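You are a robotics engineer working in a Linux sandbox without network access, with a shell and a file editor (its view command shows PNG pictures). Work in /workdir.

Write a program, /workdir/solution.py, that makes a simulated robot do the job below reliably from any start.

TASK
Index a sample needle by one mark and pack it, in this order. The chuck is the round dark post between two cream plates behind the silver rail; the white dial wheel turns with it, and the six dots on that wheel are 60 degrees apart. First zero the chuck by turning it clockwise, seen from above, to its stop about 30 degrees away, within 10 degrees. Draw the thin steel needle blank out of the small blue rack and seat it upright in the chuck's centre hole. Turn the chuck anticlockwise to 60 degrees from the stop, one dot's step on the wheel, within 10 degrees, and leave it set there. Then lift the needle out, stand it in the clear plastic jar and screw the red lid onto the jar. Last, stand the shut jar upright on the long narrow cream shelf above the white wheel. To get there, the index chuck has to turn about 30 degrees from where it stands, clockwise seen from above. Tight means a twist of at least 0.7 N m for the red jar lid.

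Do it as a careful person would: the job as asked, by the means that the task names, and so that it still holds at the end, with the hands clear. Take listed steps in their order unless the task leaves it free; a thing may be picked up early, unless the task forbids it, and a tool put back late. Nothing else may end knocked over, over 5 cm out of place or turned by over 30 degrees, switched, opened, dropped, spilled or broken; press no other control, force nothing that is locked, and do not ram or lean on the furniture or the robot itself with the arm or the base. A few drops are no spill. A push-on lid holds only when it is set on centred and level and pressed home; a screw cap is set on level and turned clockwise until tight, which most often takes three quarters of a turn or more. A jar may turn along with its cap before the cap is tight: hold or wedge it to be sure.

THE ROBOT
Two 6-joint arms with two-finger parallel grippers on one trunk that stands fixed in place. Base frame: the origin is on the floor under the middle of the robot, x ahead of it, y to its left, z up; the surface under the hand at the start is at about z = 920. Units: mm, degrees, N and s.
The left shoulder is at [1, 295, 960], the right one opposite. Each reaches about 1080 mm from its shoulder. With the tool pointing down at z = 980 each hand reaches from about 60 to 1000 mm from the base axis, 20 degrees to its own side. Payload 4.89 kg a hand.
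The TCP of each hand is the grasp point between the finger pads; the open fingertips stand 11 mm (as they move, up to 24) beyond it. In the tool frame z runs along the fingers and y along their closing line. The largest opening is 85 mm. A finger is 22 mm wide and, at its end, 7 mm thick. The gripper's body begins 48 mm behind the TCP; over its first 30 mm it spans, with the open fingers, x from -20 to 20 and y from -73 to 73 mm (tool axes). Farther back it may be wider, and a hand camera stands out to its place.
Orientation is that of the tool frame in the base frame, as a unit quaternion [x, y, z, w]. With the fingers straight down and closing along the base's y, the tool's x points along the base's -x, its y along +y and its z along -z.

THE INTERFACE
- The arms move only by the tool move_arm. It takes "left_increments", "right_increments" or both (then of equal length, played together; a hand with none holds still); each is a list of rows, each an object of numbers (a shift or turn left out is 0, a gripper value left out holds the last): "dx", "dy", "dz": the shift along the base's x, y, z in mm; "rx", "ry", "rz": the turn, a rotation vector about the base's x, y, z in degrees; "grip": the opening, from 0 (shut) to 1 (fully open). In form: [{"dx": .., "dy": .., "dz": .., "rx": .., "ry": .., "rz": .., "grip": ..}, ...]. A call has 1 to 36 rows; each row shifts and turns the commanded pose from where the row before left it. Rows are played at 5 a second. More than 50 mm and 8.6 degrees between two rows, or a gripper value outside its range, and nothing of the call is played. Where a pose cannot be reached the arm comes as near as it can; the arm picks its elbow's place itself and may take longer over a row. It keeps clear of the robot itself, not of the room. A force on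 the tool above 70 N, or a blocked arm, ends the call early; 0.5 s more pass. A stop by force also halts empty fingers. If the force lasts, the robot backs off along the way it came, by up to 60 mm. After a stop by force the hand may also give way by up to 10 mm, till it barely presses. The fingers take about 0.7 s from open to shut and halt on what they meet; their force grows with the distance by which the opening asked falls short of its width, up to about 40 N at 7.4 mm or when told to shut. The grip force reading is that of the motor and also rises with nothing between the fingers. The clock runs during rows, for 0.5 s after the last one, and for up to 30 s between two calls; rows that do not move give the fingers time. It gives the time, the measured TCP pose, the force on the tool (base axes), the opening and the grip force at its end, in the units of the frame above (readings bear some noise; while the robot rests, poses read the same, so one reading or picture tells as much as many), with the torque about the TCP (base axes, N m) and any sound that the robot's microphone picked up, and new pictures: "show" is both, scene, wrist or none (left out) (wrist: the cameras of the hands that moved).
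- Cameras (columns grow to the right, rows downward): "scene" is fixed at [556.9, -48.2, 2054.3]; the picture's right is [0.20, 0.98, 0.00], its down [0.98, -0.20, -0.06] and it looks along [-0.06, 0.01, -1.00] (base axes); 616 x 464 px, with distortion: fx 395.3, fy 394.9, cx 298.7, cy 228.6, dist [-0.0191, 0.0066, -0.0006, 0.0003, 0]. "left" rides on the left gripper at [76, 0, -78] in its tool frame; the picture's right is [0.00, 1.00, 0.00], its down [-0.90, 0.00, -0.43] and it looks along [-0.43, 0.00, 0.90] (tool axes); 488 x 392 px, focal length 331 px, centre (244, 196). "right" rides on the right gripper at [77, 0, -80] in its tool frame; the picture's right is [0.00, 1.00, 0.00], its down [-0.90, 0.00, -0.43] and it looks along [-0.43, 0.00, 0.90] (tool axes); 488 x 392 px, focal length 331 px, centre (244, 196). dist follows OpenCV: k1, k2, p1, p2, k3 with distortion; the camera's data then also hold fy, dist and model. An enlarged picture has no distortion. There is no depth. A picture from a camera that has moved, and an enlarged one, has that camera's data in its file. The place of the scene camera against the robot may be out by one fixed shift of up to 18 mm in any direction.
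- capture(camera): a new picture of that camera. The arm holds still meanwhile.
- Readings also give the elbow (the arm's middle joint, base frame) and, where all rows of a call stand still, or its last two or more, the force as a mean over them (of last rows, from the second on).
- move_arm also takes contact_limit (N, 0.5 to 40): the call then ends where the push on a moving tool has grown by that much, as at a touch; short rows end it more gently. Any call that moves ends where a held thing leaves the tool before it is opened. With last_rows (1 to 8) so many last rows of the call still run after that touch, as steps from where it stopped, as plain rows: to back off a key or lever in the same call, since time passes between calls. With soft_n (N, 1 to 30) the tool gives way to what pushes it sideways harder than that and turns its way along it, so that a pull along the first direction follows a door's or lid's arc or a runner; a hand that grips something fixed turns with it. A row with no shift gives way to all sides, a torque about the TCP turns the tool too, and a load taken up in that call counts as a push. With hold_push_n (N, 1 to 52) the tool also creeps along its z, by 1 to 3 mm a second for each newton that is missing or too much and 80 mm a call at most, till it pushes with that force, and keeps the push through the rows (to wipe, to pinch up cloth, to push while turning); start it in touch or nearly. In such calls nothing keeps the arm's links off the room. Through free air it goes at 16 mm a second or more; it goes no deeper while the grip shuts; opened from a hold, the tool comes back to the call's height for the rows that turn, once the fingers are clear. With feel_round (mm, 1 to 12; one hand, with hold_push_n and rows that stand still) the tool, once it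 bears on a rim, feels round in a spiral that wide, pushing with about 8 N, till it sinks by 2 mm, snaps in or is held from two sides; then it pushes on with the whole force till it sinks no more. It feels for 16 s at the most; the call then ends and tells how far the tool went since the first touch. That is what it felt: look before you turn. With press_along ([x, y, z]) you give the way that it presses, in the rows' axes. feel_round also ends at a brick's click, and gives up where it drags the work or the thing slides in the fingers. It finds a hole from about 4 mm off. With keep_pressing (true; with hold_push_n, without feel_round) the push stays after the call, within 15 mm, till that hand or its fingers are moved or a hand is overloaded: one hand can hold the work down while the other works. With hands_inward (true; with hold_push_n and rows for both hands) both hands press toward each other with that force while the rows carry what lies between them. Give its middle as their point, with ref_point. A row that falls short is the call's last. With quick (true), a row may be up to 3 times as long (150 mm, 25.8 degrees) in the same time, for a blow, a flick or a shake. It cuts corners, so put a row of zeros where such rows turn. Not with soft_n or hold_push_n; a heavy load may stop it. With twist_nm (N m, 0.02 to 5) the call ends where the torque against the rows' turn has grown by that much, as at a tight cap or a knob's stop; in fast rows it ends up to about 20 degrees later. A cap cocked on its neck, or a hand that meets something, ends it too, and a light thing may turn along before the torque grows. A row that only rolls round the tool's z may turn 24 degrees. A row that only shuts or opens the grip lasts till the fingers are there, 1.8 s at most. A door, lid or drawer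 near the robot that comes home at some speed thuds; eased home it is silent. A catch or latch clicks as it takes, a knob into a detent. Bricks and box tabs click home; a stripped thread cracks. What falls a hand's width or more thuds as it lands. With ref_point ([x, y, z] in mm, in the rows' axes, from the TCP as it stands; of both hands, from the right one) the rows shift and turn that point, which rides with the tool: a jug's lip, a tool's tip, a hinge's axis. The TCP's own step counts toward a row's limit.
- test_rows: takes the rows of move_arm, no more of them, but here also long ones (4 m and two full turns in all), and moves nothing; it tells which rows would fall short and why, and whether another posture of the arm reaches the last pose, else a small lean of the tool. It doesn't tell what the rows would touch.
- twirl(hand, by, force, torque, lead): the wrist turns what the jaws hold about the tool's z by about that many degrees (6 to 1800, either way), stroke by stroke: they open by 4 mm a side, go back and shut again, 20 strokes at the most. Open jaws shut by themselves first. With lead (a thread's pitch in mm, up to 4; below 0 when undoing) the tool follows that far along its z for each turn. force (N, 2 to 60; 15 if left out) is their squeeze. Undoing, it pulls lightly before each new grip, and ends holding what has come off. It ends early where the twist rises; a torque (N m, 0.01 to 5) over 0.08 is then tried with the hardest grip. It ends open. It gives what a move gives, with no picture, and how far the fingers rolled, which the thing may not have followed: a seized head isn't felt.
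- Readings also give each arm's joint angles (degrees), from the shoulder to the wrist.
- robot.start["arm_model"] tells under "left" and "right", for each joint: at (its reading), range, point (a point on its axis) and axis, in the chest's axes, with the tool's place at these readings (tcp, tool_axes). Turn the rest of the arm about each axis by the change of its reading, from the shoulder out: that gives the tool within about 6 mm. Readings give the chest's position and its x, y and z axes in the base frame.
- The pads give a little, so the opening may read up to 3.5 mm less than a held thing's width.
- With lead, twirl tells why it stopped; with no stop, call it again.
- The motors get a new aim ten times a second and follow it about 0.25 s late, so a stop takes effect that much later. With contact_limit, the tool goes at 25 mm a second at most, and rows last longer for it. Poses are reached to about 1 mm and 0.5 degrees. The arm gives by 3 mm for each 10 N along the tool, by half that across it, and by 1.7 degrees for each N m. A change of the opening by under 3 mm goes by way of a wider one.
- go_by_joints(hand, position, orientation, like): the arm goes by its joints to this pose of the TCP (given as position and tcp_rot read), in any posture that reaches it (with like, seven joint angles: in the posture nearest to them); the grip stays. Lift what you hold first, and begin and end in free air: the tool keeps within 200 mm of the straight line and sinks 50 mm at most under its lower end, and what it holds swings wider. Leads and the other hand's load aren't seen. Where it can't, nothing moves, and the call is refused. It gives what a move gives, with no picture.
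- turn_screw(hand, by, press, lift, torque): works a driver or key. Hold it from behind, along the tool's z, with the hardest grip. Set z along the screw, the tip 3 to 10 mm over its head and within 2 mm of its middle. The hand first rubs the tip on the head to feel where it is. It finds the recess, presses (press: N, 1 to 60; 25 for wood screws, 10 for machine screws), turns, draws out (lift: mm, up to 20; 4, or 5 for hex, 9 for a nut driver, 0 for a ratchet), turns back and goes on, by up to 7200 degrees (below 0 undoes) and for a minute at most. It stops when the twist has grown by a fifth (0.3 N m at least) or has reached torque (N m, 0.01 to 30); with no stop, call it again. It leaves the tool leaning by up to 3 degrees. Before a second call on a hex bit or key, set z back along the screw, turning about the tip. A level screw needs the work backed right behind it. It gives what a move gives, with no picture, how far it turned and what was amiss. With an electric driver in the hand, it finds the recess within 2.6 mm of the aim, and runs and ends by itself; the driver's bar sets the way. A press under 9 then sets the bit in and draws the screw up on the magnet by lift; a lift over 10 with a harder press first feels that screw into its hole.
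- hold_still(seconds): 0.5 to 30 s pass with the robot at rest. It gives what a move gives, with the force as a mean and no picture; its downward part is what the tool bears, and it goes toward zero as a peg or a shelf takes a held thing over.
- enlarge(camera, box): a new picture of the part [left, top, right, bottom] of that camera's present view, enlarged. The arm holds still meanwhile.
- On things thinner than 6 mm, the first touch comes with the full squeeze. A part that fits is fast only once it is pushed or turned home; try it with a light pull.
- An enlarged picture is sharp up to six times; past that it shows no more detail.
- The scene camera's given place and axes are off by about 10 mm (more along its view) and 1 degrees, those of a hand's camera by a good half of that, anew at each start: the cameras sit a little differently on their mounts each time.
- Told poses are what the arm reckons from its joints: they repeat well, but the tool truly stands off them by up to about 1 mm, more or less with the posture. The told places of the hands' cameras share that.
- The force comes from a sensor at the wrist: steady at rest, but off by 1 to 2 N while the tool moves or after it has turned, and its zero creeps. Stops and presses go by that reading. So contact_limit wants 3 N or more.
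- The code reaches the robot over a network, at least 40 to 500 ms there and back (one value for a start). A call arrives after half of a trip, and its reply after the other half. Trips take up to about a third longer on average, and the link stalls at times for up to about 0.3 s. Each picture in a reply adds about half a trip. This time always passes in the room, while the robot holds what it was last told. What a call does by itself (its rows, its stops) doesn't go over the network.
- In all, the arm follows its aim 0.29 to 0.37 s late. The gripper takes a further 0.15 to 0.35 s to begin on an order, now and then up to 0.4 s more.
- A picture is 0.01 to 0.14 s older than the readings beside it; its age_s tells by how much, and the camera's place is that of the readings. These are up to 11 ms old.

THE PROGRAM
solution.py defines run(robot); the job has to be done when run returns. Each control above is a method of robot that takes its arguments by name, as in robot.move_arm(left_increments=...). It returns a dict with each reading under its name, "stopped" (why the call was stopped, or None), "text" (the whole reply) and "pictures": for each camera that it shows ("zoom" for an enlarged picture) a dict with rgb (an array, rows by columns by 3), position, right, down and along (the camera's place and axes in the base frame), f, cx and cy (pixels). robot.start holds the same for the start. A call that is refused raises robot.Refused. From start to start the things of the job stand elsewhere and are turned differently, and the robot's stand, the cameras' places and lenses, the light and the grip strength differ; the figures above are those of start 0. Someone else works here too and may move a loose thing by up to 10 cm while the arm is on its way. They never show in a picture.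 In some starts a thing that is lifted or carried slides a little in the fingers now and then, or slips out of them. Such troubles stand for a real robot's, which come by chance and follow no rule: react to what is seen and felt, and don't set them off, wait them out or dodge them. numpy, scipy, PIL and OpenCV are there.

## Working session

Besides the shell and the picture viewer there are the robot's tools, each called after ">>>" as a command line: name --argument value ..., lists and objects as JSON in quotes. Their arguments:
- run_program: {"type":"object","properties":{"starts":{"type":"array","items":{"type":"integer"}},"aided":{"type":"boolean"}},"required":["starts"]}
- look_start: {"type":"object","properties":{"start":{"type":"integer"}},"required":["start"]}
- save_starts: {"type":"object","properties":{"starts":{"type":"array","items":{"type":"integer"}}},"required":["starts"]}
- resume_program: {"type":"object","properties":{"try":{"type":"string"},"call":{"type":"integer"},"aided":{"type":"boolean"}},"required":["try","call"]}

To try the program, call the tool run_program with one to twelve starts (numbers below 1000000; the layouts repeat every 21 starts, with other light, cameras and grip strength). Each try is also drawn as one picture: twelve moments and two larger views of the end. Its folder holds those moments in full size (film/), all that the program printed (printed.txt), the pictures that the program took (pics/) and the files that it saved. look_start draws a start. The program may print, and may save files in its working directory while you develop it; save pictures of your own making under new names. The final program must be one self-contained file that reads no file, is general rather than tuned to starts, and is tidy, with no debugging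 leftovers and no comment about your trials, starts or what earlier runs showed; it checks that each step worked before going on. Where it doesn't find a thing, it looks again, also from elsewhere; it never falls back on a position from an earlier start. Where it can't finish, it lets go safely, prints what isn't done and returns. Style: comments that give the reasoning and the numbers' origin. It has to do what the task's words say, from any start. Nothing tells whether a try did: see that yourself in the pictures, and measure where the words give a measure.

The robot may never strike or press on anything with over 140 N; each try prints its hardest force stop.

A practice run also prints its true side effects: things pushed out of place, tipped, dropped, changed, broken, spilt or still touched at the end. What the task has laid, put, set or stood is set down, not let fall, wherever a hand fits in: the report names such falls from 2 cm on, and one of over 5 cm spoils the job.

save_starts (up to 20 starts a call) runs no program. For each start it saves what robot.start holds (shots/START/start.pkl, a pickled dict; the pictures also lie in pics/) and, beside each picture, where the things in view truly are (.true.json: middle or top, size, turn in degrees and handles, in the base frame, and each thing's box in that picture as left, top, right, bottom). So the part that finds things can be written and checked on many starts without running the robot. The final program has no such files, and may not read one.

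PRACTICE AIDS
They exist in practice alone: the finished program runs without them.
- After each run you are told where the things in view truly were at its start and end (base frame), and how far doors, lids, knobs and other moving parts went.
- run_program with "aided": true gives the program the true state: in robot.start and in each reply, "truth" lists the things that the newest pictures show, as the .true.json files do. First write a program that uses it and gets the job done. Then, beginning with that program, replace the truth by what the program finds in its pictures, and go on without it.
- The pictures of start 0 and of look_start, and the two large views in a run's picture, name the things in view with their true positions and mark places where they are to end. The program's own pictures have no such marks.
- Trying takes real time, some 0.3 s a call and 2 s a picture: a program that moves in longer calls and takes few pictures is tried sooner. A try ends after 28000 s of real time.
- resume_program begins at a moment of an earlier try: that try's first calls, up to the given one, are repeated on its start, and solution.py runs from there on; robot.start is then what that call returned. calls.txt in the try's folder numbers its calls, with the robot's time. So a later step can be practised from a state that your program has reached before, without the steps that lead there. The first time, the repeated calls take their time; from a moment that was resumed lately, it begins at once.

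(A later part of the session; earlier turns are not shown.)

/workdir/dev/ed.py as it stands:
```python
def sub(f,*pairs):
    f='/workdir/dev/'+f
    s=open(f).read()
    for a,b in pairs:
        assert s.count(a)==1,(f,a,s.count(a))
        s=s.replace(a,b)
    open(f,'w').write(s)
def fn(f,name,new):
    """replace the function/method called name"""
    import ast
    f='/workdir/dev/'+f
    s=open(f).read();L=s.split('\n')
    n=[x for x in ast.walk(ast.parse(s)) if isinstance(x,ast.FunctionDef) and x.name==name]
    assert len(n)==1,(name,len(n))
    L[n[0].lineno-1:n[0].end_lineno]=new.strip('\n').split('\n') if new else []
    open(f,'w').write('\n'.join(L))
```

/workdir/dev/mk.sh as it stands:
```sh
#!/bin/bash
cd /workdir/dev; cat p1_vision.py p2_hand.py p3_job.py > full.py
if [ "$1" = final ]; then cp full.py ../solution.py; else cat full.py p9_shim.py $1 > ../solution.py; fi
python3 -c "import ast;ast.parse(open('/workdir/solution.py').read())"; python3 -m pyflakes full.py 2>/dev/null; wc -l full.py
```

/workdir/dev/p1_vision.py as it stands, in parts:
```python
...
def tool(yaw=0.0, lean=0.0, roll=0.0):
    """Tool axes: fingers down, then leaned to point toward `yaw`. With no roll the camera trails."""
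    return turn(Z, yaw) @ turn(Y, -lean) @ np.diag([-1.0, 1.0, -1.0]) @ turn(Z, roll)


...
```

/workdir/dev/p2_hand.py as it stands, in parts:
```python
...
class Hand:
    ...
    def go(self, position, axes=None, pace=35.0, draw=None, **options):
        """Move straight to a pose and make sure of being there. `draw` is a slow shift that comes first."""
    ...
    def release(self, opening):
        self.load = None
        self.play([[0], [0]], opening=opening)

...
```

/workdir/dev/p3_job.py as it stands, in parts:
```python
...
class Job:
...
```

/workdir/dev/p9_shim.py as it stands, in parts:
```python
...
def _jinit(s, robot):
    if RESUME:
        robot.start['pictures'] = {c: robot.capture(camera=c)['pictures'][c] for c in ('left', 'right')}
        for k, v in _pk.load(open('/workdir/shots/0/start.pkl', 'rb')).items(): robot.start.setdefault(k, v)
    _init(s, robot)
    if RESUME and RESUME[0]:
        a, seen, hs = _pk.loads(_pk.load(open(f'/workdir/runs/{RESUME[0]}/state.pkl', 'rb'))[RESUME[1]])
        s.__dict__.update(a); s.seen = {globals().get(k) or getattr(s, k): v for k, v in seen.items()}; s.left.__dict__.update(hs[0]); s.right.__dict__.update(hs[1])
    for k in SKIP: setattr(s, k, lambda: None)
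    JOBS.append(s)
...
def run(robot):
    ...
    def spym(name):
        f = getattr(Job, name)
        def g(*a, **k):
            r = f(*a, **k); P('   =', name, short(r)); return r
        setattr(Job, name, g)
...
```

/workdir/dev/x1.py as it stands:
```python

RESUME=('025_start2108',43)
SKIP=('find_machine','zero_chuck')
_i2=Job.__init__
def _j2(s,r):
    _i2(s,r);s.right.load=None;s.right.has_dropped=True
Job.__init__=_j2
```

```bash
cd /workdir/dev; sed -n 1,400p p3_job.py
```

```text
# ---------------------------------------------------------------- the job

class Job:
    def __init__(self, robot):
        link = Link(robot)
        self.left, self.right = Hand(link, "left"), Hand(link, "right")
        self.chuck = self.shelf = self.rail = self.machine_yaw = None
        self.screws_at_start = self.screws_at_stop = None
        self.seen = {}             # for each finder, where it last found its thing
        self.righting = False      # True while a fallen thing is in the hands the wrong way up
        self.pinch = self.tip = None     # two points on the held needle's axis, in the tool frame

    # ---- the left arm's rest

    def swing_left(self, shoulder):
        """Fold the left arm, with the hand level 380 mm from the shoulder, and turn it to this angle."""
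        self.left.take_posture((shoulder, -46, 0, 118, -12, -90, 0))

    def park_left(self):
        """Take the left hand off what it holds and swing the arm off the bench."""
        left = self.left
        if left.read("grip_force") > 10:
            left.release(FULL_OPENING)
            left.back_off(70)
        if left.position[2] < HANDOVER[2] - 10:
            left.go(at_height(left.position, HANDOVER[2]))
        if left.position[2] < HANDOVER[2] + 50:
            self.swing_left(-bearing(left.position - LEFT_SHOULDER))
        if left.read("joint angles")[0] > LEFT_ASIDE + 10:
            self.swing_left(LEFT_ASIDE)

    # ---- looking

    def find_machine(self):
        """Find shelf, chuck and rail. The bore, seen from several sides, also calibrates the camera."""
        hand = self.right
        for stand in MACHINE_LOOKOUTS:
            hand.go(np.array(stand), tool(0, 28), opening=FULL_OPENING)
            overview = hand.look()
            shelf = find_shelf(overview)
            if shelf is None:
                continue
            for near in find_plate_pairs(overview, shelf[1]):
                view = hand.close_up(near, 110)
                bore = find_bore(view, near, 35)
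                if bore is not None:
                    self.calibrate(view, bore, shelf[1])
                    overview = View(overview.picture, hand.mount)
                    self.shelf, self.machine_yaw = find_shelf(overview) or shelf
                    self.rail = find_rail(hand.look(), self.chuck, self.machine_yaw)
                    return
        raise Trouble("the chuck and the shelf are not to be seen")

    def calibrate(self, view, bore, machine_yaw):
        hand = self.right
        sights = [(view.picture, view.project(bore))]
        # The hand keeps to the chuck's left, away from the tall stack of pallets on its right.
        for yaw, lean, offset in ((35, 0, (0, 30, 170)), (-60, 30, (-35, 60, 115)), (-90, 0, (0, 10, 95)),
                                  (0, 0, (0, 8, 110))):
            hand.go(bore + turn(Z, machine_yaw) @ offset, tool(machine_yaw + yaw, lean), opening=CHUCK_OPENING)
            view = hand.close_up(bore, 80)
            found = find_bore(view, bore, 25)
            if found is not None:
                sights.append((view.picture, view.project(found)))
                hand.mount, bore, _ = fit_mount(sights)
        if len(sights) < 4 or fit_mount(sights)[2] > 1.5:
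            hand.mount = np.zeros(6)
            raise Trouble("the views of the chuck don't agree")
        self.chuck = bore

    def search(self, finder, name):
        """Look over the bench from high up, from one place after another."""
        self.right.rise()
        for stand in BENCH_LOOKOUTS:
            self.right.go(np.array(stand), tool())
            found = finder(self.right.look(), stand + 40 * X, 330)
            if found is not None:
                self.seen[finder] = found
                return found
        raise Trouble(f"the {name} is not to be seen")

    def hover_over(self, finder, name, aside=0 * Y):
        """Follow a loose thing at travelling height until it is seen right under the hand."""
        self.right.rise()
        near = self.seen.pop(finder, None)
        for _ in range(5):
            if near is None:
                near = self.search(finder, name)
            self.right.go(at_height(near, TRAVEL) + aside, tool())
            found = finder(self.right.look(), near, 140)
            if found is not None and apart(found, near) < 12:
                self.seen[finder] = found
                return found
            near = found
        raise Trouble(f"the {name} is not where it was seen")

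    def can_find(self, finder):
        try:
            self.hover_over(finder, "thing")
        except Trouble:
            return False
        return True

    def confirm(self, finder, name, height, play=5.0):
        """Measure a thing again from where the hand is now; it must not have moved."""
        near = self.seen[finder]
        found = finder(self.right.close_up(at_height(near, height), 90), near, 15)
        if found is None or apart(found, near) > play:
            raise Trouble(f"the {name} has moved")
        self.seen[finder] = found
        return found

    # ---- room on the bench

    def before_rail(self, point):
        return (self.rail - at_height(point, 0)) @ heading(self.machine_yaw)

    def gap_to_low_things(self, point):
        """How far a point is from the rack and from the cable chain in front of the rail."""
        gaps = [self.before_rail(point) - CHAIN_FRONT]
        if find_rack in self.seen:
            rack = self.seen[find_rack]
            gaps.append(np.linalg.norm(np.maximum(abs(turn(Z, -rack[2]) @ (point - rack)) - RACK_SIZE / 2, 0)[:2]))
        return min(gaps)

    def elbow_room(self, spot, yaw, opening):
        """How far the hand, coming straight down on a spot, stays from the things round it; 15 is plenty."""
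        axes = tool(yaw)
        gaps = [self.gap_to_low_things(spot + side * (opening / 2 + 17) * axes[:, 1]) - 14 for side in (-1, 1)]
        if find_open_jar in self.seen:
            # Only the jar stands as high as the knuckles, the body and the camera, here five discs of radius 20.
            gaps += [apart(spot + axes @ part, self.seen[find_open_jar]) - JAR_RADIUS - 20
                     for part in (-55 * Y, 55 * Y, -40 * X, 45 * X, 85 * X)]
        return min(*gaps, 15.0)

    def make_room(self, thing):
        """Shift the open jar, if need be, so that the right hand fits round a thing and the left reaches the jar."""
        def gaps(spot):
            return np.array([apart(spot, thing) - LID_RADIUS, self.gap_to_low_things(spot)]) - JAR_RADIUS

        def suits(spot, margin):
            # The hand stands out 50 mm beyond the lid, and neither arm can fold close enough
            # to grip the jar from the side near its own shoulder.
            room = [*gaps(spot), apart(spot, LEFT_SHOULDER), apart(spot, RIGHT_SHOULDER)]
            return np.all(room > np.array([58, 0, 460, 370]) + margin)

        def open_way(spot):
            return all(np.all(gaps(point) > np.minimum(gaps(jar) - 1, 8)) for point in np.linspace(jar, spot, 20))

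        jar = self.seen[find_open_jar]
        if suits(jar, 0):
            return
        spots = [spot for spot in level_grid(jar, 250, 10).reshape(-1, 3)
                 if self.before_rail(spot) < BENCH_FRONT - 2 * JAR_RADIUS and suits(spot, 12)]
        spot = next(filter(open_way, sorted(spots, key=lambda spot: apart(spot, jar))), None)
        if spot is None:
            raise Trouble("there is no room to work on the jar")
        hand = self.right
        jar = self.hover_over(find_open_jar, "jar")
        hand.go(jar + (JAR_HEIGHT + 50) * Z, opening=FULL_OPENING)
        jar = self.confirm(find_open_jar, "jar", BENCH + RING_HEIGHT)
        hand.go(jar + (JAR_HEIGHT - 38) * Z, pace=12.0)
        hand.pick(2 * JAR_RADIUS, "jar")
        hand.go(at_height(spot, hand.position[2] + 6), pace=10.0, draw=6 * Z)
        hand.feel(-18 * Z)
        hand.release(FULL_OPENING)
        self.seen[find_open_jar] = spot
        self.hover_over(find_open_jar, "jar")

    # ---- the chuck

    def chuck_pose(self, yaw, back):
        """The fingertips on the chuck's top 9 mm, or `back` from there.

        Leaning by 32 degrees takes the palm off the seated needle. The fingers close along the gap
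        between the plates, which leaves them room for yaws from -98 to -60.
        """
        axes = tool(self.machine_yaw + yaw, 32)
        return at_height(self.chuck, CHUCK_TOP - 10) - axes @ [4, 0, 20 + back], axes

    def read_chuck(self, yaw):
        """The bearing of the chuck's screws, seen from where a stroke at this yaw sets out."""
        self.right.go(self.chuck + 135 * Z, tool(self.machine_yaw + yaw), pace=25.0, opening=CHUCK_OPENING)
        view = self.right.close_up(self.chuck, 70)
        middles = level_grid(self.chuck, 1.2, 0.6).reshape(-1, 3)
        screws, clarity = max((read_screws(view, middle) for middle in middles), key=lambda reading: reading[1])
        if clarity < SCREW_CLARITY:
            raise Trouble("the screws on the chuck can't be read")
        return screws

    def stroke(self, yaw, degrees):
        """Grip the chuck, turn it and let go. True if it came against a stop."""
        hand = self.right
        hand.go(*self.chuck_pose(yaw, 25), pace=20.0)
        hand.go(*self.chuck_pose(yaw, 0), pace=4.0, contact_limit=6)
        hand.grip(2 * CHUCK_RADIUS, "chuck")
        # The chuck runs free at 0.1 N m.
        stopped = hand.twist(degrees, 2.0, ref_point=(self.chuck - hand.position).tolist(), twist_nm=0.5)
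        hand.release(CHUCK_OPENING)
        hand.back_off(25)
        return stopped

    def zero_chuck(self):
        before = self.read_chuck(-60)
        if self.screws_at_start is None:
            self.screws_at_start = before
        for _ in range(3):
            stopped = self.stroke(-60, -38)
            after = self.read_chuck(-90)
            # It is at the stop if it was halted where the stop should be, or if it will go no farther.
            if stopped and (abs(wrap(after - self.screws_at_start + 30, 120)) < 4 or abs(wrap(after - before, 120)) < 3):
                self.screws_at_stop = after
                return
            before = after
        raise Trouble("the chuck did not come to its stop")

    def index_chuck(self):
        """Turn by 60 degrees, in strokes of about 30, reading the screws after each."""
        for _ in range(6):
            missing = 20 - wrap(self.read_chuck(-94) - self.screws_at_stop - 40, 120)
            if abs(missing) <= 3:
                return
            self.stroke(-94 if missing > 0 else -62, missing / np.ceil(abs(missing) / 34))
        raise Trouble("the chuck does not come to its mark")

    # ---- the needle

    def sight_needle(self, holes, yaws):
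        """The hole that the needle stands in and its upward direction, from two views at right angles."""
        middle = np.mean(holes, axis=0)
        planes, clarities = [], []
        for yaw in yaws:
            self.right.go(middle + 145 * Z, tool(yaw), opening=NEEDLE_OPENING)
            view = self.right.close_up(middle + 45 * Z, 70 + apart(holes[0], holes[-1]) * 0.8)
            traces = [trace_needle(view, hole + 4 * Z, hole + 68 * Z, 4.0, 10.0) for hole in holes]
            planes.append([(low, unit(np.cross(high - low, low - view.origin))) for low, high, _ in traces])
            clarities.append([clarity for _, _, clarity in traces])
        best = np.min(clarities, axis=0).argmax()
        if np.min(clarities, axis=0)[best] < NEEDLE_CLARITY:
            return None
        (first, first_normal), (second, second_normal) = planes[0][best], planes[1][best]
        mouth = np.linalg.solve([first_normal, second_normal, Z],
                                [first @ first_normal, second @ second_normal, middle[2]])
        way = unit(np.cross(first_normal, second_normal))
        return mouth, way * np.sign(way[2])

    def needle_in_rack(self):
        rack = self.hover_over(find_rack, "rack")
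        holes = [at_height(rack, BENCH + RACK_SIZE[2]) + along * heading(rack[2]) for along in RACK_HOLES]
        # Seen slantwise across the row, the needle lines up with its own hole only.
        # The grip is made at the second yaw, the one at which the fingers spread past the jar.
        jar = self.seen[find_open_jar]
        to_jar = jar - min(holes, key=lambda hole: apart(hole, jar))
        yaws = sorted([wrap(rack[2], 90) - 45, wrap(rack[2], 90) + 45], key=lambda yaw: abs(heading(yaw) @ to_jar))
        return self.sight_needle(holes, yaws)

    def needle_in_chuck(self):
        if apart(self.right.position, self.chuck) > 20:
            self.right.rise()
            self.right.go(at_height(self.chuck, TRAVEL), tool(self.machine_yaw))
        return self.sight_needle([at_height(self.chuck, CHUCK_TOP)], [self.machine_yaw - 95, self.machine_yaw - 15])

    def pinch_needle(self, top, way):
        """Come down over the standing needle's top and pinch it."""
        hand = self.right
        hand.go(top + (FINGERTIP - NEEDLE_HOLD) * way, pace=4.0, contact_limit=4)
        hand.pick(2 * NEEDLE_RADIUS, "needle")
        # The pads centre the needle on their closing line, the tool's y.
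        self.pinch, self.tip = (hand.to_tool(top - down * way) * [1, 0, 1] for down in (NEEDLE_HOLD / 2, NEEDLE_LENGTH))

    def draw_needle(self, mouth, way, depth, to):
        """Draw the needle out of a hole along its own line, and take it to travelling height over `to`."""
        hand = self.right
        top = mouth + (NEEDLE_LENGTH - depth) * way
        hand.go(top + (FINGERTIP + 6) * way, swing(hand.axes[:, 2], -way) @ hand.axes, pace=15.0)
        view = hand.close_up(mouth + 45 * way, 55)
        if trace_needle(view, mouth + 4 * way, mouth + 68 * way, 3.0, 3.0)[2] < NEEDLE_CLARITY:
            raise Trouble("the needle has moved")
        self.pinch_needle(top, way)
        hand.go(at_height(to, TRAVEL), draw=(depth + 20) * way)

    def sight_tip(self):
        """The camera's place and its line of sight to the held needle's end, in the tool frame."""
        hand = self.right
        hand.rise()
        # From this height the camera sees the end in front of a spot 54 mm beyond it.
        hand.go(at_height(self.rail, TRAVEL) - 54 * heading(self.machine_yaw), tool(self.machine_yaw))
        view = hand.close_up(hand.to_base(self.tip - 15 * Z), 65)
        pixel = find_tip(view, hand.to_base(self.pinch), hand.to_base(self.tip))
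        if pixel is None:
            raise Trouble("the needle is not to be seen in the hand")
        # What shows is the end's rim on the camera's side, one radius off the axis.
        sight = (view.on_level(pixel, BENCH) - view.origin) @ hand.axes
        return hand.to_tool(view.origin) - NEEDLE_RADIUS * X, sight / sight[2]

    def aim_needle(self, point):
        """The pose at which the held needle hangs plumb with its end at a point."""
        axes = tool(self.machine_yaw)
        axes = swing(axes @ (self.tip - self.pinch), -Z) @ axes
        return point - axes @ self.tip, axes

    def push_needle_in(self, offset):
        """Lower the held needle at the bore, plus an offset. True if it has come down on the bore's floor."""
        hand = self.right
        eye, sight = self.sight_tip()
        self.tip = eye + sight * (self.tip[2] - eye[2])
        bore = at_height(self.chuck, CHUCK_TOP)
        hand.go(*self.aim_needle(bore + 20 * Z))
        # The bore leaves 1 mm all round. Measured by the same camera as the needle's end, their errors cancel.
        found = find_bore(hand.close_up(bore, 60), bore, 4)
        hand.settle(self.tip, (bore if found is None else found) + offset)
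        if not hand.feel((CHUCK_TOP - BORE_DEPTH - 30 - hand.to_base(self.tip)[2]) * Z, pace=2.5):
            raise Trouble("the needle does not meet the chuck")
        sunk = CHUCK_TOP - hand.to_base(self.tip)[2]
        # If it has landed beside the bore, that touch tells where the end lies on the line of sight.
        self.tip = self.tip - sight * sunk
        return sunk > BORE_DEPTH - 14

    def seat_needle(self):
        hand = self.right
        if hand.load is None:
            self.search(find_open_jar, "jar")
            needle = self.needle_in_rack()
            if needle is not None:
                self.draw_needle(*needle, RACK_DEPTH, to=needle[0])
            elif hand.has_dropped and self.needle_in_chuck() is not None:
                return
            else:
                self.rescue_needle()
        if not any(map(self.push_needle_in, [0 * X] * 3 + list(0.8 * heading(np.arange(0.0, 360, 60))))):
            raise Trouble("the needle does not go into the chuck")
        hand.release(NEEDLE_OPENING)
        hand.go(hand.position + 45 * Z, pace=15.0)
        if self.needle_in_chuck() is None:
            raise Trouble("the needle is not to be seen in the chuck")

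    def stand_needle_in_jar(self):
        hand, rim = self.right, BENCH + JAR_HEIGHT
        if hand.load is None:
            # A needle that left the fingers inside the jar's mouth can be nowhere but in the jar.
            if find_open_jar in self.seen and apart(hand.position, self.seen[find_open_jar]) < 20:
                if not self.can_find(self.find_fallen_needle):
                    return
            needle = self.needle_in_chuck()
            if needle is not None:
                self.draw_needle(*needle, BORE_DEPTH, to=self.rail - 130 * heading(self.machine_yaw))
            else:
                self.rescue_needle()
        # The hand looks from beside the jar, where the needle doesn't hide the ring.
        jar = self.hover_over(find_open_jar, "jar", aside=-55 * Y)
        hand.go(at_height(jar, TRAVEL - 10))
        hand.go(at_height(jar, rim + FINGERTIP + 20), pace=25.0)
        jar = self.confirm(find_open_jar, "jar", BENCH + RING_HEIGHT)
        # The shut fingers just fit the neck down to 30 mm, and then have room to open by 3 mm.
        if hand.feel(at_height(jar, rim + FINGERTIP - 29) - hand.position, pace=4.0):
            if hand.to_base(self.tip)[2] > BENCH + JAR_FLOOR + 15:
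                raise Trouble("the needle does not go down into the jar")
            hand.go(hand.position + 1.5 * Z)
        hand.release(2 * NEEDLE_RADIUS + 3.0)
        hand.play([[0]] * 3)
        # Off the needle the fingers shut again, so that they can't wedge in the neck and lift the jar.
        hand.go(hand.position + 8 * Z, pace=3.0)
        hand.release(0.0)
        hand.go(at_height(jar, rim + 70), pace=8.0)

    # ---- the jar and its lid

    def take_lid(self):
        hand = self.right
        self.hover_over(find_open_jar, "jar")
        self.make_room(self.hover_over(find_lid, "lid"))
        lid = self.seen[find_lid]
        yaw = max(sorted(range(-105, 151, 15), key=abs), key=lambda yaw: self.elbow_room(lid, yaw, LID_OPENING))
        hand.go(at_height(lid, TRAVEL - 60), tool(yaw), opening=LID_OPENING)
        hand.go(self.confirm(find_lid, "lid", BENCH) + 65 * Z)
        upside_down = hand.has_dropped and self.lid_is_hollow()
        hand.go(self.confirm(find_lid, "lid", BENCH) + LID_HOLD * Z, pace=5.0, contact_limit=8)
        hand.pick(2 * LID_RADIUS, "lid")
        if upside_down:
            self.right_lid()
        hand.rise(TRAVEL - 60)

    def hold_jar(self):
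        """The left hand takes the jar by its body, while the right one watches from the other side."""
        right, left = self.right, self.left
        right.go(at_height(self.seen[find_open_jar], TRAVEL - 60) + [20, -70, 0], tool())
        jar = self.confirm(find_open_jar, "jar", BENCH + RING_HEIGHT)
        # At JAR_HOLD the hand's underside clears the rack, and 10 mm short of the jar's axis
        # its camera clears the other hand's fingers.
        axes = sideways_tool(jar)
        self.swing_left(-bearing(jar - LEFT_SHOULDER))
        left.go(jar + 240 * Z - 90 * axes[:, 2], axes, opening=FULL_OPENING)
        left.go(jar + JAR_HOLD * Z - 70 * axes[:, 2])
        jar = self.confirm(find_open_jar, "jar", BENCH + RING_HEIGHT)
        left.go(jar + JAR_HOLD * Z - 10 * axes[:, 2], pace=12.0)
        left.grip(2 * JAR_RADIUS, "jar")

    def wind_wrist(self, angle):
```

```bash
cd /workdir/dev; sed -n 400,900p p3_job.py
```

```text
    def wind_wrist(self, angle):
        """Roll the right hand until its last joint stands at this angle; it has 175 degrees each way."""
        self.right.twist(self.right.read("joint angles")[6] - angle, 8.0)

    def find_lid_on_rim(self):
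        near = self.seen[find_open_jar] + (JAR_HEIGHT + LID_THICKNESS / 2) * Z
        return find_red_round(self.right.look(), near, 35, LID_RADIUS, LID_THICKNESS, False)

    def retake_lid_from_rim(self):
        """Pick the lid up again if it has slipped out onto the jar that the left hand holds."""
        hand, jar = self.right, self.seen[find_open_jar]
        hand.go(jar + (JAR_HEIGHT + 75) * Z, opening=LID_OPENING)
        lid = self.find_lid_on_rim()
        if lid is not None:
            hand.go(at_height(lid, BENCH + JAR_HEIGHT + LID_HOLD - 2), pace=5.0, contact_limit=8)
            hand.pick(2 * LID_RADIUS, "lid")

    def set_lid_on(self):
        hand, rim = self.right, BENCH + JAR_HEIGHT
        if hand.load is None and self.left.spans(2 * JAR_RADIUS):
            self.retake_lid_from_rim()
        if hand.load is None:
            self.clear_hands()
            self.take_lid()
        if not self.left.spans(2 * JAR_RADIUS):
            self.hold_jar()
        hand.rise(rim + 75)
        self.wind_wrist(-165)
        hand.go(at_height(self.seen[find_open_jar], rim + 75) - 58 * hand.axes[:, 0])
        jar = self.confirm(find_open_jar, "jar", BENCH + RING_HEIGHT, play=10.0)
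        # The lid may have slid in the fingers. Touched down off centre it rests on the rim, at a known
        # height, and hides the red ring, so the camera can tell just where it is.
        hand.go(at_height(jar, rim + LID_HOLD + 18) + 12 * hand.axes[:, 0], pace=20.0)
        if not hand.feel(-55 * Z, pace=2.5):
            raise Trouble("the lid does not meet the jar")
        on_rim, lid = hand.position, self.find_lid_on_rim()
        if lid is None:
            raise Trouble("the lid is not to be seen on the jar's rim")
        hand.go(on_rim + at_height(jar - lid, 3), pace=5.0, draw=3 * Z)
        hand.feel(-25 * Z)
        # Centred, the lid sinks 8 mm over the neck before its thread bears.
        if hand.position[2] > on_rim[2] - 5:
            hand.play([[0]] * 3, hold_push_n=10, feel_round=4)
        if hand.position[2] > on_rim[2] - 5:
            raise Trouble("the lid does not go over the jar's neck")
        self.seen[find_shut_jar] = at_height(hand.position - (on_rim - lid), BENCH)
        hand.loosen()

    def regrip_lid(self, wrist):
        """Take the lid on the jar by its whole height. Gives what the torque sensor read with the hand free."""
        hand = self.right
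        hand.loosen()
        self.wind_wrist(wrist)
        hand.go(self.seen[find_shut_jar] + (LID_HEIGHT + 12) * Z, swing(hand.axes[:, 2], -Z) @ hand.axes, pace=5.0)
        free = hand.read("moment")[2]
        hand.grip(2 * LID_RADIUS, "lid")
        return free

    def screw_down(self):
        """Turn the lid clockwise until it seats, with a new grip whenever the wrist runs out."""
        for _ in range(3):
            self.regrip_lid(-165)
            # The first half turn is free. After it the pace is so slow that the arm's lag adds 0.2 N m.
            for degrees, pace in ((180, 6.0), (68, 2.0), (68, 2.0)):
                if self.right.twist(-degrees, pace, hold_push_n=8, twist_nm=0.35):
                    return
        raise Trouble("the lid's thread does not take")

    def tighten(self):
        """Twist the seated lid on in small steps, reading the twist that it bears after each.

        The jar can slip by some 10 degrees in the left hand before it holds, so a dip is no reason to stop.
        """
        hand, twist = self.right, 0.0
        free = self.regrip_lid(min(hand.read("joint angles")[6], 100))
        for _ in range(25):
            hand.twist(-2.0, 2.5)
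            twist = max(twist, hand.read("moment")[2] - free)
            if twist > TIGHT + 0.3:
                break
        hand.loosen()
        if twist < TIGHT + 0.05:
            raise Trouble(f"the lid took only {twist:.2f} N m")
        self.seen.pop(find_open_jar)

    def clear_hands(self):
        self.right.rise()
        self.wind_wrist(self.right.read("joint angles")[0])
        self.park_left()

    def sees_lid_over(self, spot):
        """Whether the lid shows where it would on a jar that stands upright at this place."""
        view = self.right.look()
        across = np.linspace(-22, 22, 12)[:, None, None] * unit(np.cross(Z, spot - view.origin))
        return np.mean(view.sample(view.redness(), spot + across + (LID_HEIGHT + np.c_[-4:5]) * Z) > 0.3) > 0.8

    def take_shut_jar(self):
        """The shelf is out of reach with the fingers straight down, so the hand leans by 45 degrees."""
        hand = self.right
        self.clear_hands()
        if not self.can_find(find_shut_jar):
            self.rescue_jar()
        jar = self.seen[find_shut_jar]
        axes = tool(bearing(jar - RIGHT_SHOULDER) / 2, 45)
        hold = jar + SHELVING_HOLD * Z
        hand.go(hold - 70 * axes[:, 2] + 70 * Z, axes, opening=FULL_OPENING)
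        hand.go(hold - 70 * axes[:, 2])
        if not self.sees_lid_over(jar):
            raise Trouble("the shut jar has moved")
        hand.go(hold, pace=15.0)
        hand.pick(2 * JAR_RADIUS, "shut jar")

    def leave_shelf(self):
        """Let go and draw back. True if the jar stands on the shelf."""
        hand = self.right
        hand.release(FULL_OPENING)
        hand.back_off(110)
        standing = self.sees_lid_over(self.shelf)
        hand.go(np.array(BENCH_LOOKOUTS[0]), tool())
        return standing

    def shelve_jar(self):
        hand = self.right
        if hand.load is None:
            if apart(hand.position, self.shelf) < 20 and self.leave_shelf():
                return
            self.take_shut_jar()
        over_shelf = self.shelf + (SHELVING_HOLD + 22) * Z
        hand.go(at_height(hand.position, over_shelf[2]))
        hand.go(over_shelf, tool(self.machine_yaw, 45))
        if not hand.feel(-45 * Z, pace=2.5):
            raise Trouble("the jar does not meet the shelf")
        if not self.leave_shelf():
            raise Trouble("the jar does not stand on the shelf")

    # ---- things that have fallen

    def find_fallen_needle(self, view, near, reach):
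        for rod in find_bright_rods(view, near, reach):
            # The bench's edge and the rail's have bright lines of their own, which all run along the rail.
            along_rail = abs(wrap(rod[2] - self.machine_yaw - 90, 180)) < 5
            nearest, farthest = (BENCH_FRONT - 45, CHAIN_FRONT) if along_rail else (BENCH_FRONT, 0)
            if farthest < self.before_rail(rod) < nearest:
                return rod
        return None

    def line_up_with(self, finder, name, yaw):
        """Measure a lying thing from right over its own line, where a raised end shifts it only lengthwise."""
        near = self.seen[finder]
        self.right.go(at_height(near, TRAVEL - 110), tool(yaw))
        found = finder(self.right.look(), near, 40)
        if found is None or apart(found, near) > 30:
            raise Trouble(f"the {name} has moved")
        del self.seen[finder]
        return found

    def roll_over(self, hold, yaw, degrees, width, name):
        """Pass the right hand's load to the left, which rolls it about its own level line of approach.

        The left takes it between an upper and a lower finger at `hold`, a point in the right tool's frame,
        with the right hand at `yaw` from that line. Rolling by +90 brings up what lay to the line's left.
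        """
        right, left = self.right, self.left
        line = bearing(sideways_tool(HANDOVER)[:, 2])
        self.righting = True
        right.rise(HANDOVER[2] + hold[2])
        for part in sorted({90, yaw}):      # by way of 90 degrees the wrist never runs out
            right.go(HANDOVER - tool(line + part) @ hold, tool(line + part))
        self.swing_left(-bearing(HANDOVER - LEFT_SHOULDER))
        axes = turn(heading(line), -90 * np.sign(degrees)) @ sideways_tool(HANDOVER)
        left.go(HANDOVER - 90 * axes[:, 2], axes, opening=min(width + 50, 78))
        left.go(HANDOVER - 10 * axes[:, 2], pace=15.0)
        left.release(0.0)
        right.loosen()
        right.go(HANDOVER + 160 * Z)
        left.pick(width, name)
        count = abs(degrees) // 6
        if left.play([np.append(0 * X, heading(line) * degrees / count)] * count,
                     ref_point=(HANDOVER - left.position).tolist()):
            raise Trouble(f"the {name} met something as it was turned")

    def rescue_needle(self):
        """Pick up the fallen needle, have the left hand turn it upright, and take it by its top again."""
        hand, finder = self.right, self.find_fallen_needle

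        def best_grip():
            rod = self.hover_over(finder, "needle")
            yaws = [yaw for yaw in (rod[2], rod[2] + 180, rod[2] - 180) if -110 < yaw < 160]
            grips = [(along, yaw) for along in (0, 15, -15, 30, -30, 45, -45) for yaw in yaws]
            rooms = [self.elbow_room(rod + along * heading(yaw), yaw, 14) for along, yaw in grips]
            return (*grips[np.argmax(rooms)], max(rooms))

        along, yaw, room = best_grip()
        if room < 4:
            self.make_room(self.seen[finder])
            along, yaw, _ = best_grip()
        rod = self.line_up_with(finder, "needle", yaw)
        yaw += wrap(rod[2] - yaw, 180)
        hand.go(at_height(rod, hand.position[2]) + along * heading(yaw), tool(yaw), opening=14.0)
        hand.go(at_height(hand.position, RAIL_TOP + FINGERTIP + 12))
        # The fingertips feel for what the needle lies on, and shut just clear of it.
        hand.feel(-65 * Z, pace=2.5)
        hand.go(hand.position + 0.3 * Z)
        hand.pick(2 * NEEDLE_RADIUS, "needle")
        # The left hand takes the longer end, 20 mm short of its tip.
        side = 1 if along >= 0 else -1
        hold = np.array([along + side * (NEEDLE_LENGTH / 2 - 20), 0, FINGERTIP - NEEDLE_RADIUS])
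        self.roll_over(hold, 90, side * 90, 2 * NEEDLE_RADIUS, "needle")
        # The shut fingertips find the height of its top.
        hand.go(HANDOVER + (NEEDLE_LENGTH + FINGERTIP + 5) * Z, opening=0.0)
        if not hand.feel(-50 * Z):
            raise Trouble("the needle's top is not to be felt")
        top = hand.to_base(FINGERTIP * Z)
        hand.go(hand.position + 5 * Z)
        hand.release(NEEDLE_OPENING)
        self.pinch_needle(top, Z)
        self.righting = False
        self.park_left()

    def lid_is_hollow(self):
        """Whether the lid under the hand lies upside down: then shut fingertips find no top at its height."""
        hand = self.right
        start = hand.position
        hand.release(0.0)
        hollow = not hand.feel((BENCH + LID_THICKNESS - 6 + FINGERTIP - start[2]) * Z)
        hand.go(start)
        hand.release(LID_OPENING)
        return hollow

    def right_lid(self):
        hand = self.right
        self.roll_over((LID_HOLD - LID_THICKNESS / 2) * Z - 12 * X, 180, 180, LID_THICKNESS, "lid")
        lid = HANDOVER + 12 * hand.axes[:, 0] - LID_THICKNESS / 2 * Z
        hand.go(lid + 65 * Z, opening=LID_OPENING)
        hand.go(lid + LID_HOLD * Z, pace=5.0, contact_limit=8)
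        hand.pick(2 * LID_RADIUS, "lid")
        self.righting = False
        self.park_left()

    def rescue_jar(self):
        """Pick up the fallen shut jar near its foot, and have the left hand stand it on the bench."""
        hand = self.right
        jar = self.hover_over(find_lying_jar, "shut jar")
        yaw = wrap(jar[2] - 25, 180) + 25
        jar = self.line_up_with(find_lying_jar, "shut jar", yaw)
        yaw += wrap(jar[2] - yaw, 180)
        hand.go(at_height(jar, hand.position[2]) - 40 * heading(jar[2]), tool(yaw), opening=78.0)
        # The fingertips meet what the jar lies on at about the same time as the palm meets the jar.
        hand.feel((BENCH - hand.position[2]) * Z, pace=4.0)
        hand.go(hand.position + 10 * Z)
        hand.pick(2 * JAR_RADIUS, "shut jar")
        side = 1 if hand.axes[:, 0] @ heading(jar[2]) > 0 else -1
        self.roll_over(side * 65 * X, 90, -side * 90, 2 * JAR_RADIUS, "shut jar")
        self.left.go(at_height(self.left.position, BENCH + JAR_HOLD + 35))
        if not self.left.feel(-55 * Z):
            raise Trouble("the shut jar does not meet the bench")
        self.righting = False
        self.park_left()
        self.seen[find_shut_jar] = HANDOVER
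        self.hover_over(find_shut_jar, "shut jar")

    # ---- trouble

    def persist(self, step):
        """Do a step; after a mishap, begin it anew from what is then seen and felt."""
        for _ in range(TRIES - 1):
            try:
                return step()
            except Trouble:
                if self.righting:
                    self.let_go()
                elif self.right.load is None:
                    self.right.loosen()
        return step()

    def let_go(self):
        """Set down what the hands carry and take them clear."""
        right, left = self.right, self.left
        if right.load is None:
            right.loosen()
            right.rise()
        if left.load is not None:
            left.feel(at_height(left.position, BENCH + JAR_HOLD) - left.position, pace=4.0)
        self.park_left()
        if right.load is not None:
            right.put_back()
            right.rise()
        self.righting = False


def run(robot):
    job = Job(robot)
    plan = [("clearing the left arm", job.park_left),
            ("finding the chuck and the shelf", job.find_machine),
            ("zeroing the chuck", job.zero_chuck),
            ("seating the needle in the chuck", job.seat_needle),
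            ("indexing the chuck", job.index_chuck),
            ("standing the needle in the jar", job.stand_needle_in_jar),
            ("setting the lid on the jar", job.set_lid_on),
            ("screwing the lid down", job.screw_down),
            ("tightening the lid", job.tighten),
            ("standing the jar on the shelf", job.shelve_jar)]
    for number, (_, step) in enumerate(plan):
        try:
            job.persist(step)
        except Trouble as trouble:
            print(f"Stopped: {trouble}. Not done:", "; ".join(name for name, _ in plan[number:]))
            with suppress(Trouble):
                job.let_go()
            return
```

>>> resume_program --try "025_start2108" --call 43 --aided true

```text
start 2108: the program crashed; ended at 74 s after 2 calls; force stops 0; side effects: none; picture: runs/027_start2108/film.png
truly, at the start (base frame, mm): index chuck middle [685.0, -133.0, 1006.0], turned to 30.0 degrees (shut 0.0, open 240.0); needle blank middle [401.0, 148.0, 986.0], turned -90.0 degrees; index chuck bore top [685.0, -133.0, 1000.0], turned -60.0 degrees; needle jar middle [460.0, 18.0, 994.0], turned 148.0 degrees; narrow feed shelf top [800.0, 10.0, 1078.0], turned -90.0 degrees; blue needle rack middle [435.0, 150.0, 942.0], turned 0.0 degrees; banded card pack middle [402.0, 345.0, 957.0], turned -90.0 degrees; card holder middle [400.0, 345.0, 950.0], turned -90.0 degrees; red jar lid middle [380.0, -150.0, 927.0], turned -90.0 degrees; needle pallet middle [711.0, -322.0, 1196.0], turned -90.0 degrees; white index wheel middle [654.0, 68.0, 975.0], turned to 30.0 degrees (shut 0.0, open 240.0); needle pallet middle [710.0, -321.0, 1176.0], turned -91.0 degrees; needle pallet middle [711.0, -323.0, 1155.0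], turned -90.0 degrees; needle pallet middle [710.0, -322.0, 1135.0], turned -90.0 degrees
truly, at the end (base frame, mm): index chuck middle [685.0, -133.0, 1006.0], turned to 0.7 degrees (shut 0.0, open 240.0); needle blank middle [374.0, 66.0, 922.0], turned -100.0 degrees; index chuck bore top [685.0, -133.0, 1000.0], turned -89.0 degrees; needle jar middle [460.0, 18.0, 994.0], turned 148.0 degrees; narrow feed shelf top [800.0, 10.0, 1078.0], turned -90.0 degrees; white index wheel middle [654.0, 68.0, 975.0], turned to 0.7 degrees (shut 0.0, open 240.0); needle pallet middle [711.0, -322.0, 1196.0], turned -90.0 degrees; needle pallet middle [710.0, -321.0, 1176.0], turned -91.0 degrees; needle pallet middle [711.0, -323.0, 1155.0], turned -90.0 degrees; needle pallet middle [710.0, -322.0, 1135.0], turned -90.0 degrees; blue needle rack middle [435.0, 150.0, 942.0], turned 0.0 degrees; needle pallet middle [711.0, -321.0, 1114.0], turned -91.0 degrees; needle pallet middle [710.0, -323.0, 1094.0], turned -90.0 degrees; needle pallet middle [711.0, -322.0, 1073.0], turned -90.0 degrees; needle pallet middle [710.0, -321.0, 1053.0], turned -91.0 degrees; needle pallet middle [711.0, -323.0, 1033.0], turned -90.0 degrees
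truly, parts that move: index chuck turns from 0 (shut) to 240 (open) degrees: 30 at the start, 0.7 to 30 on the way, 0.7 at the end; white index wheel turns from 0 (shut) to 240 (open) degrees: 30 at the start, 0.7 to 30 on the way, 0.7 at the end
Traceback (most recent call last):
  File "solution.py", line 1383, in run
    try: _run(Proxy())
         ~~~~^^^^^^^^^
  File "solution.py", line 1303, in run
    job.persist(step)
    ~~~~~~~~~~~^^^^^^
  File "solution.py", line 1266, in persist
    return step()
  File "solution.py", line 923, in seat_needle
    self.search(find_open_jar, "jar")
    ~~~~~~~~~~~^^^^^^^^^^^^^^^^^^^^^^
  File "solution.py", line 676, in search
    self.right.go(np.array(stand), tool())
    ~~~~~~~~~~~~~^^^^^^^^^^^^^^^^^^^^^^^^^
  File "solution.py", line 510, in go
    if self.play(rows + steps(position - start, axes @ self.axes.T, pace), **options):
       ~~~~~~~~~^^^^^^^^^^^^^^^^^^^^^^^^^^^^^^^^^^^^^^^^^^^^^^^^^^^^^^^^^^^^^^^^^^^^^
  File "solution.py", line 498, in play
    reply = self.link.call("move_arm", **{f"{self.side}_increments": rows[first:first + MOST_ROWS]}, **options)
  File "solution.py", line 449, in call
    reply = getattr(self.robot, control)(**arguments)
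  File "solution.py", line 1343, in f
    states[n[0] - 1] = _pk.dumps(({a: b for a, b in j.__dict__.items() if a not in ('left', 'right', 'seen')}, {f.__name__: v for f, v in j.seen.items()},
                       ~~~~~~~~~^^^^^^^^^^^^^^^^^^^^^^^^^^^^^^^^^^^^^^^^^^^^^^^^^^^^^^^^^^^^^^^^^^^^^^^^^^^^^^^^^^^^^^^^^^^^^^^^^^^^^^^^^^^^^^^^^^^^^^^^^^
AttributeError: Can't get local object '_jinit.<locals>.<lambda>'
```

```bash
cd /workdir/dev; python3 - <<'E'
from ed import *
sub('p9_shim.py',("if a not in ('left', 'right', 'seen')}","if a not in ('left', 'right', 'seen') and not callable(b)}"),("        f = getattr(Job, name)\n        def g","        f = getattr(Job, name)\n        @_ft.wraps(f)\n        def g"))
E
./mk.sh x1.py; cat lg.sh show.py
```

```text
1308 full.py
#!/bin/bash
# lg.sh RUN_startS [grep pattern] [width]
for d in /workdir/runs/$1*/; do echo "== $d"; sed 's/stopped in row/STOP/; s/the force on the tool changed by as much as was asked//; s/(right hand): //; s/  */ /g' $d/log.txt | grep -E "${2:-.}" | cut -c1-${3:-170}; done
import sys,glob
from geo import *
a=sys.argv[1].split('_');run=sorted(glob.glob(f'/workdir/runs/{int(a[0]):03d}_start'+(a[1] if len(a)>1 else '*')))[0]
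f=[x for x in sorted(glob.glob(run+'/pics/*.png')) if '000_' not in x]
if len(sys.argv)>2 and sys.argv[2]!='all': f=[f[i] for i in eval('np.r_['+sys.argv[2]+']') if i<len(f)]
print([x.split('/')[-1][:-4] for x in f])
sheet(f,'/workdir/dev/m.png',int(sys.argv[3]) if len(sys.argv)>3 else 4,float(sys.argv[4]) if len(sys.argv)>4 else .7)
```

>>> resume_program --try "025_start2108" --call 43 --aided true

```text
start 2108: the program crashed; ended at 86 s after 10 calls; force stops 0; side effects: none; picture: runs/028_start2108/film.png
truly, at the start (base frame, mm): index chuck middle [685.0, -133.0, 1006.0], turned to 30.0 degrees (shut 0.0, open 240.0); needle blank middle [401.0, 148.0, 986.0], turned -90.0 degrees; index chuck bore top [685.0, -133.0, 1000.0], turned -60.0 degrees; needle jar middle [460.0, 18.0, 994.0], turned 148.0 degrees; narrow feed shelf top [800.0, 10.0, 1078.0], turned -90.0 degrees; blue needle rack middle [435.0, 150.0, 942.0], turned 0.0 degrees; banded card pack middle [402.0, 345.0, 957.0], turned -90.0 degrees; card holder middle [400.0, 345.0, 950.0], turned -90.0 degrees; red jar lid middle [380.0, -150.0, 927.0], turned -90.0 degrees; needle pallet middle [711.0, -322.0, 1196.0], turned -90.0 degrees; white index wheel middle [654.0, 68.0, 975.0], turned to 30.0 degrees (shut 0.0, open 240.0); needle pallet middle [710.0, -321.0, 1176.0], turned -91.0 degrees; needle pallet middle [711.0, -323.0, 1155.0], turned -90.0 degrees; needle pallet middle [710.0, -322.0, 1135.0], turned -90.0 degrees
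truly, at the end (base frame, mm): index chuck middle [685.0, -133.0, 1006.0], turned to 0.7 degrees (shut 0.0, open 240.0); needle blank middle [507.0, 142.0, 957.0], turned -75.0 degrees; index chuck bore top [685.0, -133.0, 1000.0], turned -89.0 degrees; needle jar middle [460.0, 18.0, 994.0], turned 148.0 degrees; narrow feed shelf top [800.0, 10.0, 1078.0], turned -90.0 degrees; blue needle rack middle [435.0, 150.0, 942.0], turned 0.0 degrees; banded card pack middle [402.0, 345.0, 957.0], turned -90.0 degrees; card holder middle [400.0, 345.0, 950.0], turned -90.0 degrees; white index wheel middle [654.0, 68.0, 975.0], turned to 0.7 degrees (shut 0.0, open 240.0); red jar lid middle [380.0, -150.0, 927.0], turned -90.0 degrees
truly, parts that move: index chuck turns from 0 (shut) to 240 (open) degrees: 30 at the start, 0.7 to 30 on the way, 0.7 at the end; white index wheel turns from 0 (shut) to 240 (open) degrees: 30 at the start, 0.7 to 30 on the way, 0.7 at the end
Traceback (most recent call last):
  File "solution.py", line 1384, in run
    try: _run(Proxy())
         ~~~~^^^^^^^^^
  File "solution.py", line 1303, in run
    job.persist(step)
    ~~~~~~~~~~~^^^^^^
  File "solution.py", line 1266, in persist
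    return step()
  File "solution.py", line 927, in seat_needle
    elif hand.has_dropped and self.needle_in_chuck() is not None:
                              ~~~~~~~~~~~~~~~~~~~~^^
TypeError: 'bool' object is not callable
```

```bash
cd /workdir/dev; ./lg.sh 028; ./lg.sh 025_start2108 | sed -n 55,75p; python3 show.py 28 all 4 .7
```

```text
== /workdir/runs/028_start2108/
44 capture
 TRUE index chuck [ 685. -133. 1006. 0.7] None 
 TRUE needle blank [ 545. -132. 1157. 1.] -135.0 in tool [-0.7 -0.1 72.4]
 TRUE needle jar [460. 18. 994. 0.] 148.0 
 TRUE red jar lid [ 380. -150. 927. 0.] -90.0 
45 capture
46 76.7s seat_needle>search r [ 370.2 -0.2 1310.3] F[ 0.4 -0.8 -0.3] Mz 0.03 o3.1 j6 39 
 TRUE blue needle rack [435. 150. 942. 0.] 0.0 
47 seat_needle>search capture
 find_open_jar [460.3 17. 920. ] 
48 79.2s needle_in_rack>hover_over r [ 433.8 149.4 1229.7] F[-0.1 -0.7 0.6] Mz 0.03 o3.1 j6 46 
49 needle_in_rack>hover_over capture
 find_rack [434.1 149. 0.3] 
50 81.5s needle_in_rack>sight_needle r [ 434.1 148.4 1110.2] F[-0.3 -1.8 0.9] Mz 0.05 o24.2 j6 90 {'heard': 'thud'}
 TRUE needle blank [494. 140. 963. 111.] -76.0 
51 needle_in_rack>sight_needle enlarge
 TRUE needle blank [500. 141. 961. 112.] -76.0 
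 trace_needle ([399.3 149.2 969. ] [ 399.7 149.3 1033. ] 0.05) 
 trace_needle ([422.3 149. 969. ] [ 427.8 153.3 1033. ] 0.06) 
 trace_needle ([446. 148.9 969. ] [ 452.5 156.8 1033. ] 0.08) 
 trace_needle ([468.1 145.8 969. ] [ 475.1 157.4 1033. ] 0.27) 
52 85.3s needle_in_rack>sight_needle r [ 434. 148.5 1110.1] F[-0.3 0.3 0.5] Mz 0.0 o24.2 j6 -1 
 TRUE needle blank [507. 142. 957. 113.] -75.0 
53 needle_in_rack>sight_needle enlarge
 trace_needle ([397.9 148.9 969. ] [ 400. 148.1 1033. ] 0.05) 
 trace_needle ([421.9 149.1 969. ] [ 424.3 147.3 1033. ] 0.07) 
 trace_needle ([445.9 149.3 969. ] [ 452.6 141.4 1033. ] 0.07) 
 trace_needle ([471.4 147.1 969. ] [ 475.1 141.2 1033. ] 0.09) 
 = sight_needle None
real 22
34 take_needle_from_rack>sight_needle enlarge
 trace_needle ([399.2 149.7 969. ] [ 400.4 150. 1033. ] 0.43) 
 trace_needle ([422.4 149.5 969. ] [ 421. 148.4 1033. ] 0.07) 
 trace_needle ([446.4 149.5 969. ] [ 440.3 142. 1033. ] 0.06) 
 trace_needle ([469.9 148.6 969. ] [ 471.9 152. 1033. ] 0.08) 
35 60.9s take_needle_from_rack>sight_needle r [ 433. 148.1 1110.2] F[-1.1 1.5 0.1] Mz -0.02 o24.6 j6 1 
36 take_needle_from_rack>sight_needle enlarge
 trace_needle ([399.9 148.3 969. ] [ 403. 147.1 1033. ] 0.62) 
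 trace_needle ([422.3 148.5 969. ] [ 415.3 154.4 1033. ] 0.07) 
 trace_needle ([445.6 149. 969. ] [ 442.9 152.5 1033. ] 0.06) 
 trace_needle ([469.1 149.7 969. ] [ 473.6 142.1 1033. ] 0.06) 
 = sight_needle ([399.7 148.4 965. ] [ 0. -0. 1.])
37 62.8s take_needle_from_rack>draw_needle r [ 404.4 145. 1076. ] F[-1.1 1.7 0.2] Mz -0.03 o24.6 j6 2 
38 take_needle_from_rack>draw_needle enlarge
 trace_needle ([399.8 148.3 969. ] [ 402.3 145.9 1032.9] 0.55) 
39 65.0s take_needle_from_rack>draw_needle r [ 403.2 144.8 1058.6] F[ 0.5 -0.4 -0.4] Mz 0.02 o24.6 j6 2 
40 66.7s draw_needle>grip r [ 403.2 144.8 1058.5] F[ 0.1 -0.1 -0.5] Mz 0.02 o3.1 j6 2 
41 69.5s take_needle_from_rack>draw_needle r [ 405.1 143.3 1104.1] F[-0.1 0.4 -0.1] Mz -0.02 o3.1 j6 2 
42 71.2s seat_needle>sight_tip r [ 404.6 143.1 1230. ] F[-0.5 0.4 0.1] Mz -0.01 o3.1 j6 3 
43 73.4s seat_needle>sight_tip r [ 501.8 -48.3 1230.8] F[-1. 0.7 1. ] Mz 0.02 o0.0 j6 14 STOP 8 the held thing left the tool {'heard': 'thud'}
!!! TROUBLE what the right hand held has slipped out
['057_left', '058_right', '061_right', '063_right', '065_zoom', '068_zoom']
```

View /workdir/dev/m.png

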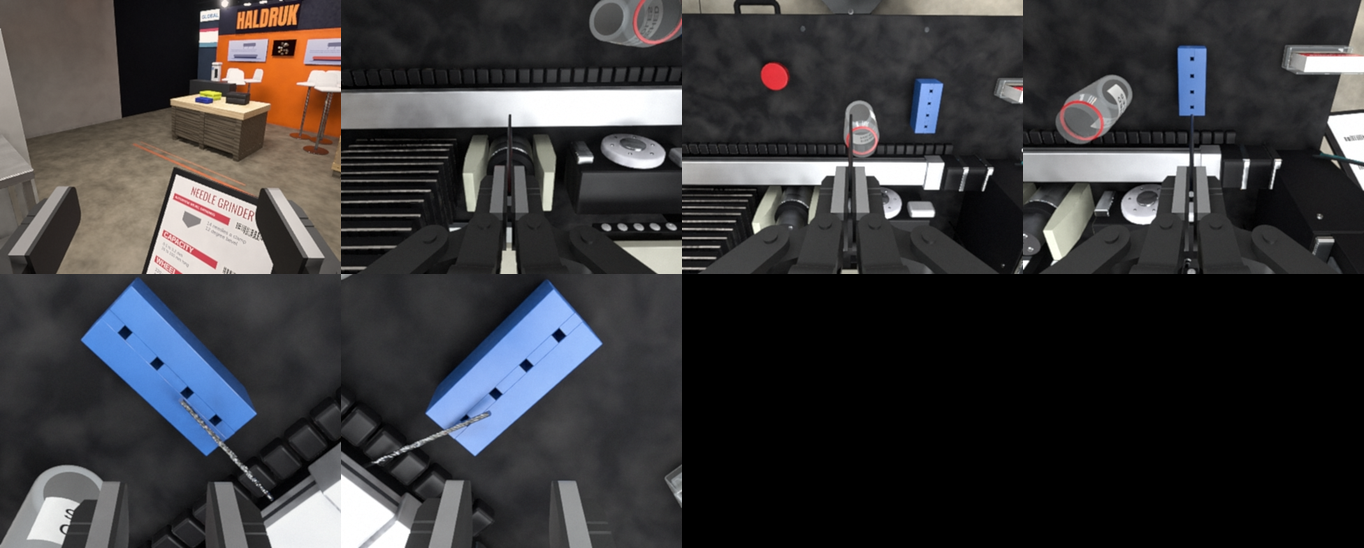

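```bash
cd /workdir/dev; python3 - <<'E'
from ed import *
sub('p9_shim.py',("s.__dict__.update(a);","s.__dict__.update({k: v for k, v in a.items() if not hasattr(Job, k)});"))
E
cat > x1.py <<'E'

RESUME=('025_start2108',42)
SKIP=('find_machine','zero_chuck')
_i2=Job.__init__
def _j2(s,r):
    _i2(s,r)
    s.right.load=None;s.right.has_dropped=True
    s.right.go(np.array([380.,60,1150]),tool(20,3))
    s.right.release(12);s.right.release(0)
Job.__init__=_j2
E
./mk.sh x1.py; tail -15 ../runs/028_start2108/calls.txt | cut -c1-150
```

```text
1308 full.py
39 65.0 s move_arm
40 66.7 s move_arm
41 69.5 s move_arm
42 71.2 s move_arm
43 73.9 s move_arm
44 74.1 s capture
45 74.3 s capture
46 76.7 s move_arm
47 76.8 s capture
48 79.2 s move_arm
49 79.3 s capture
50 81.5 s move_arm
51 81.7 s enlarge
52 85.3 s move_arm
53 85.5 s enlarge
```

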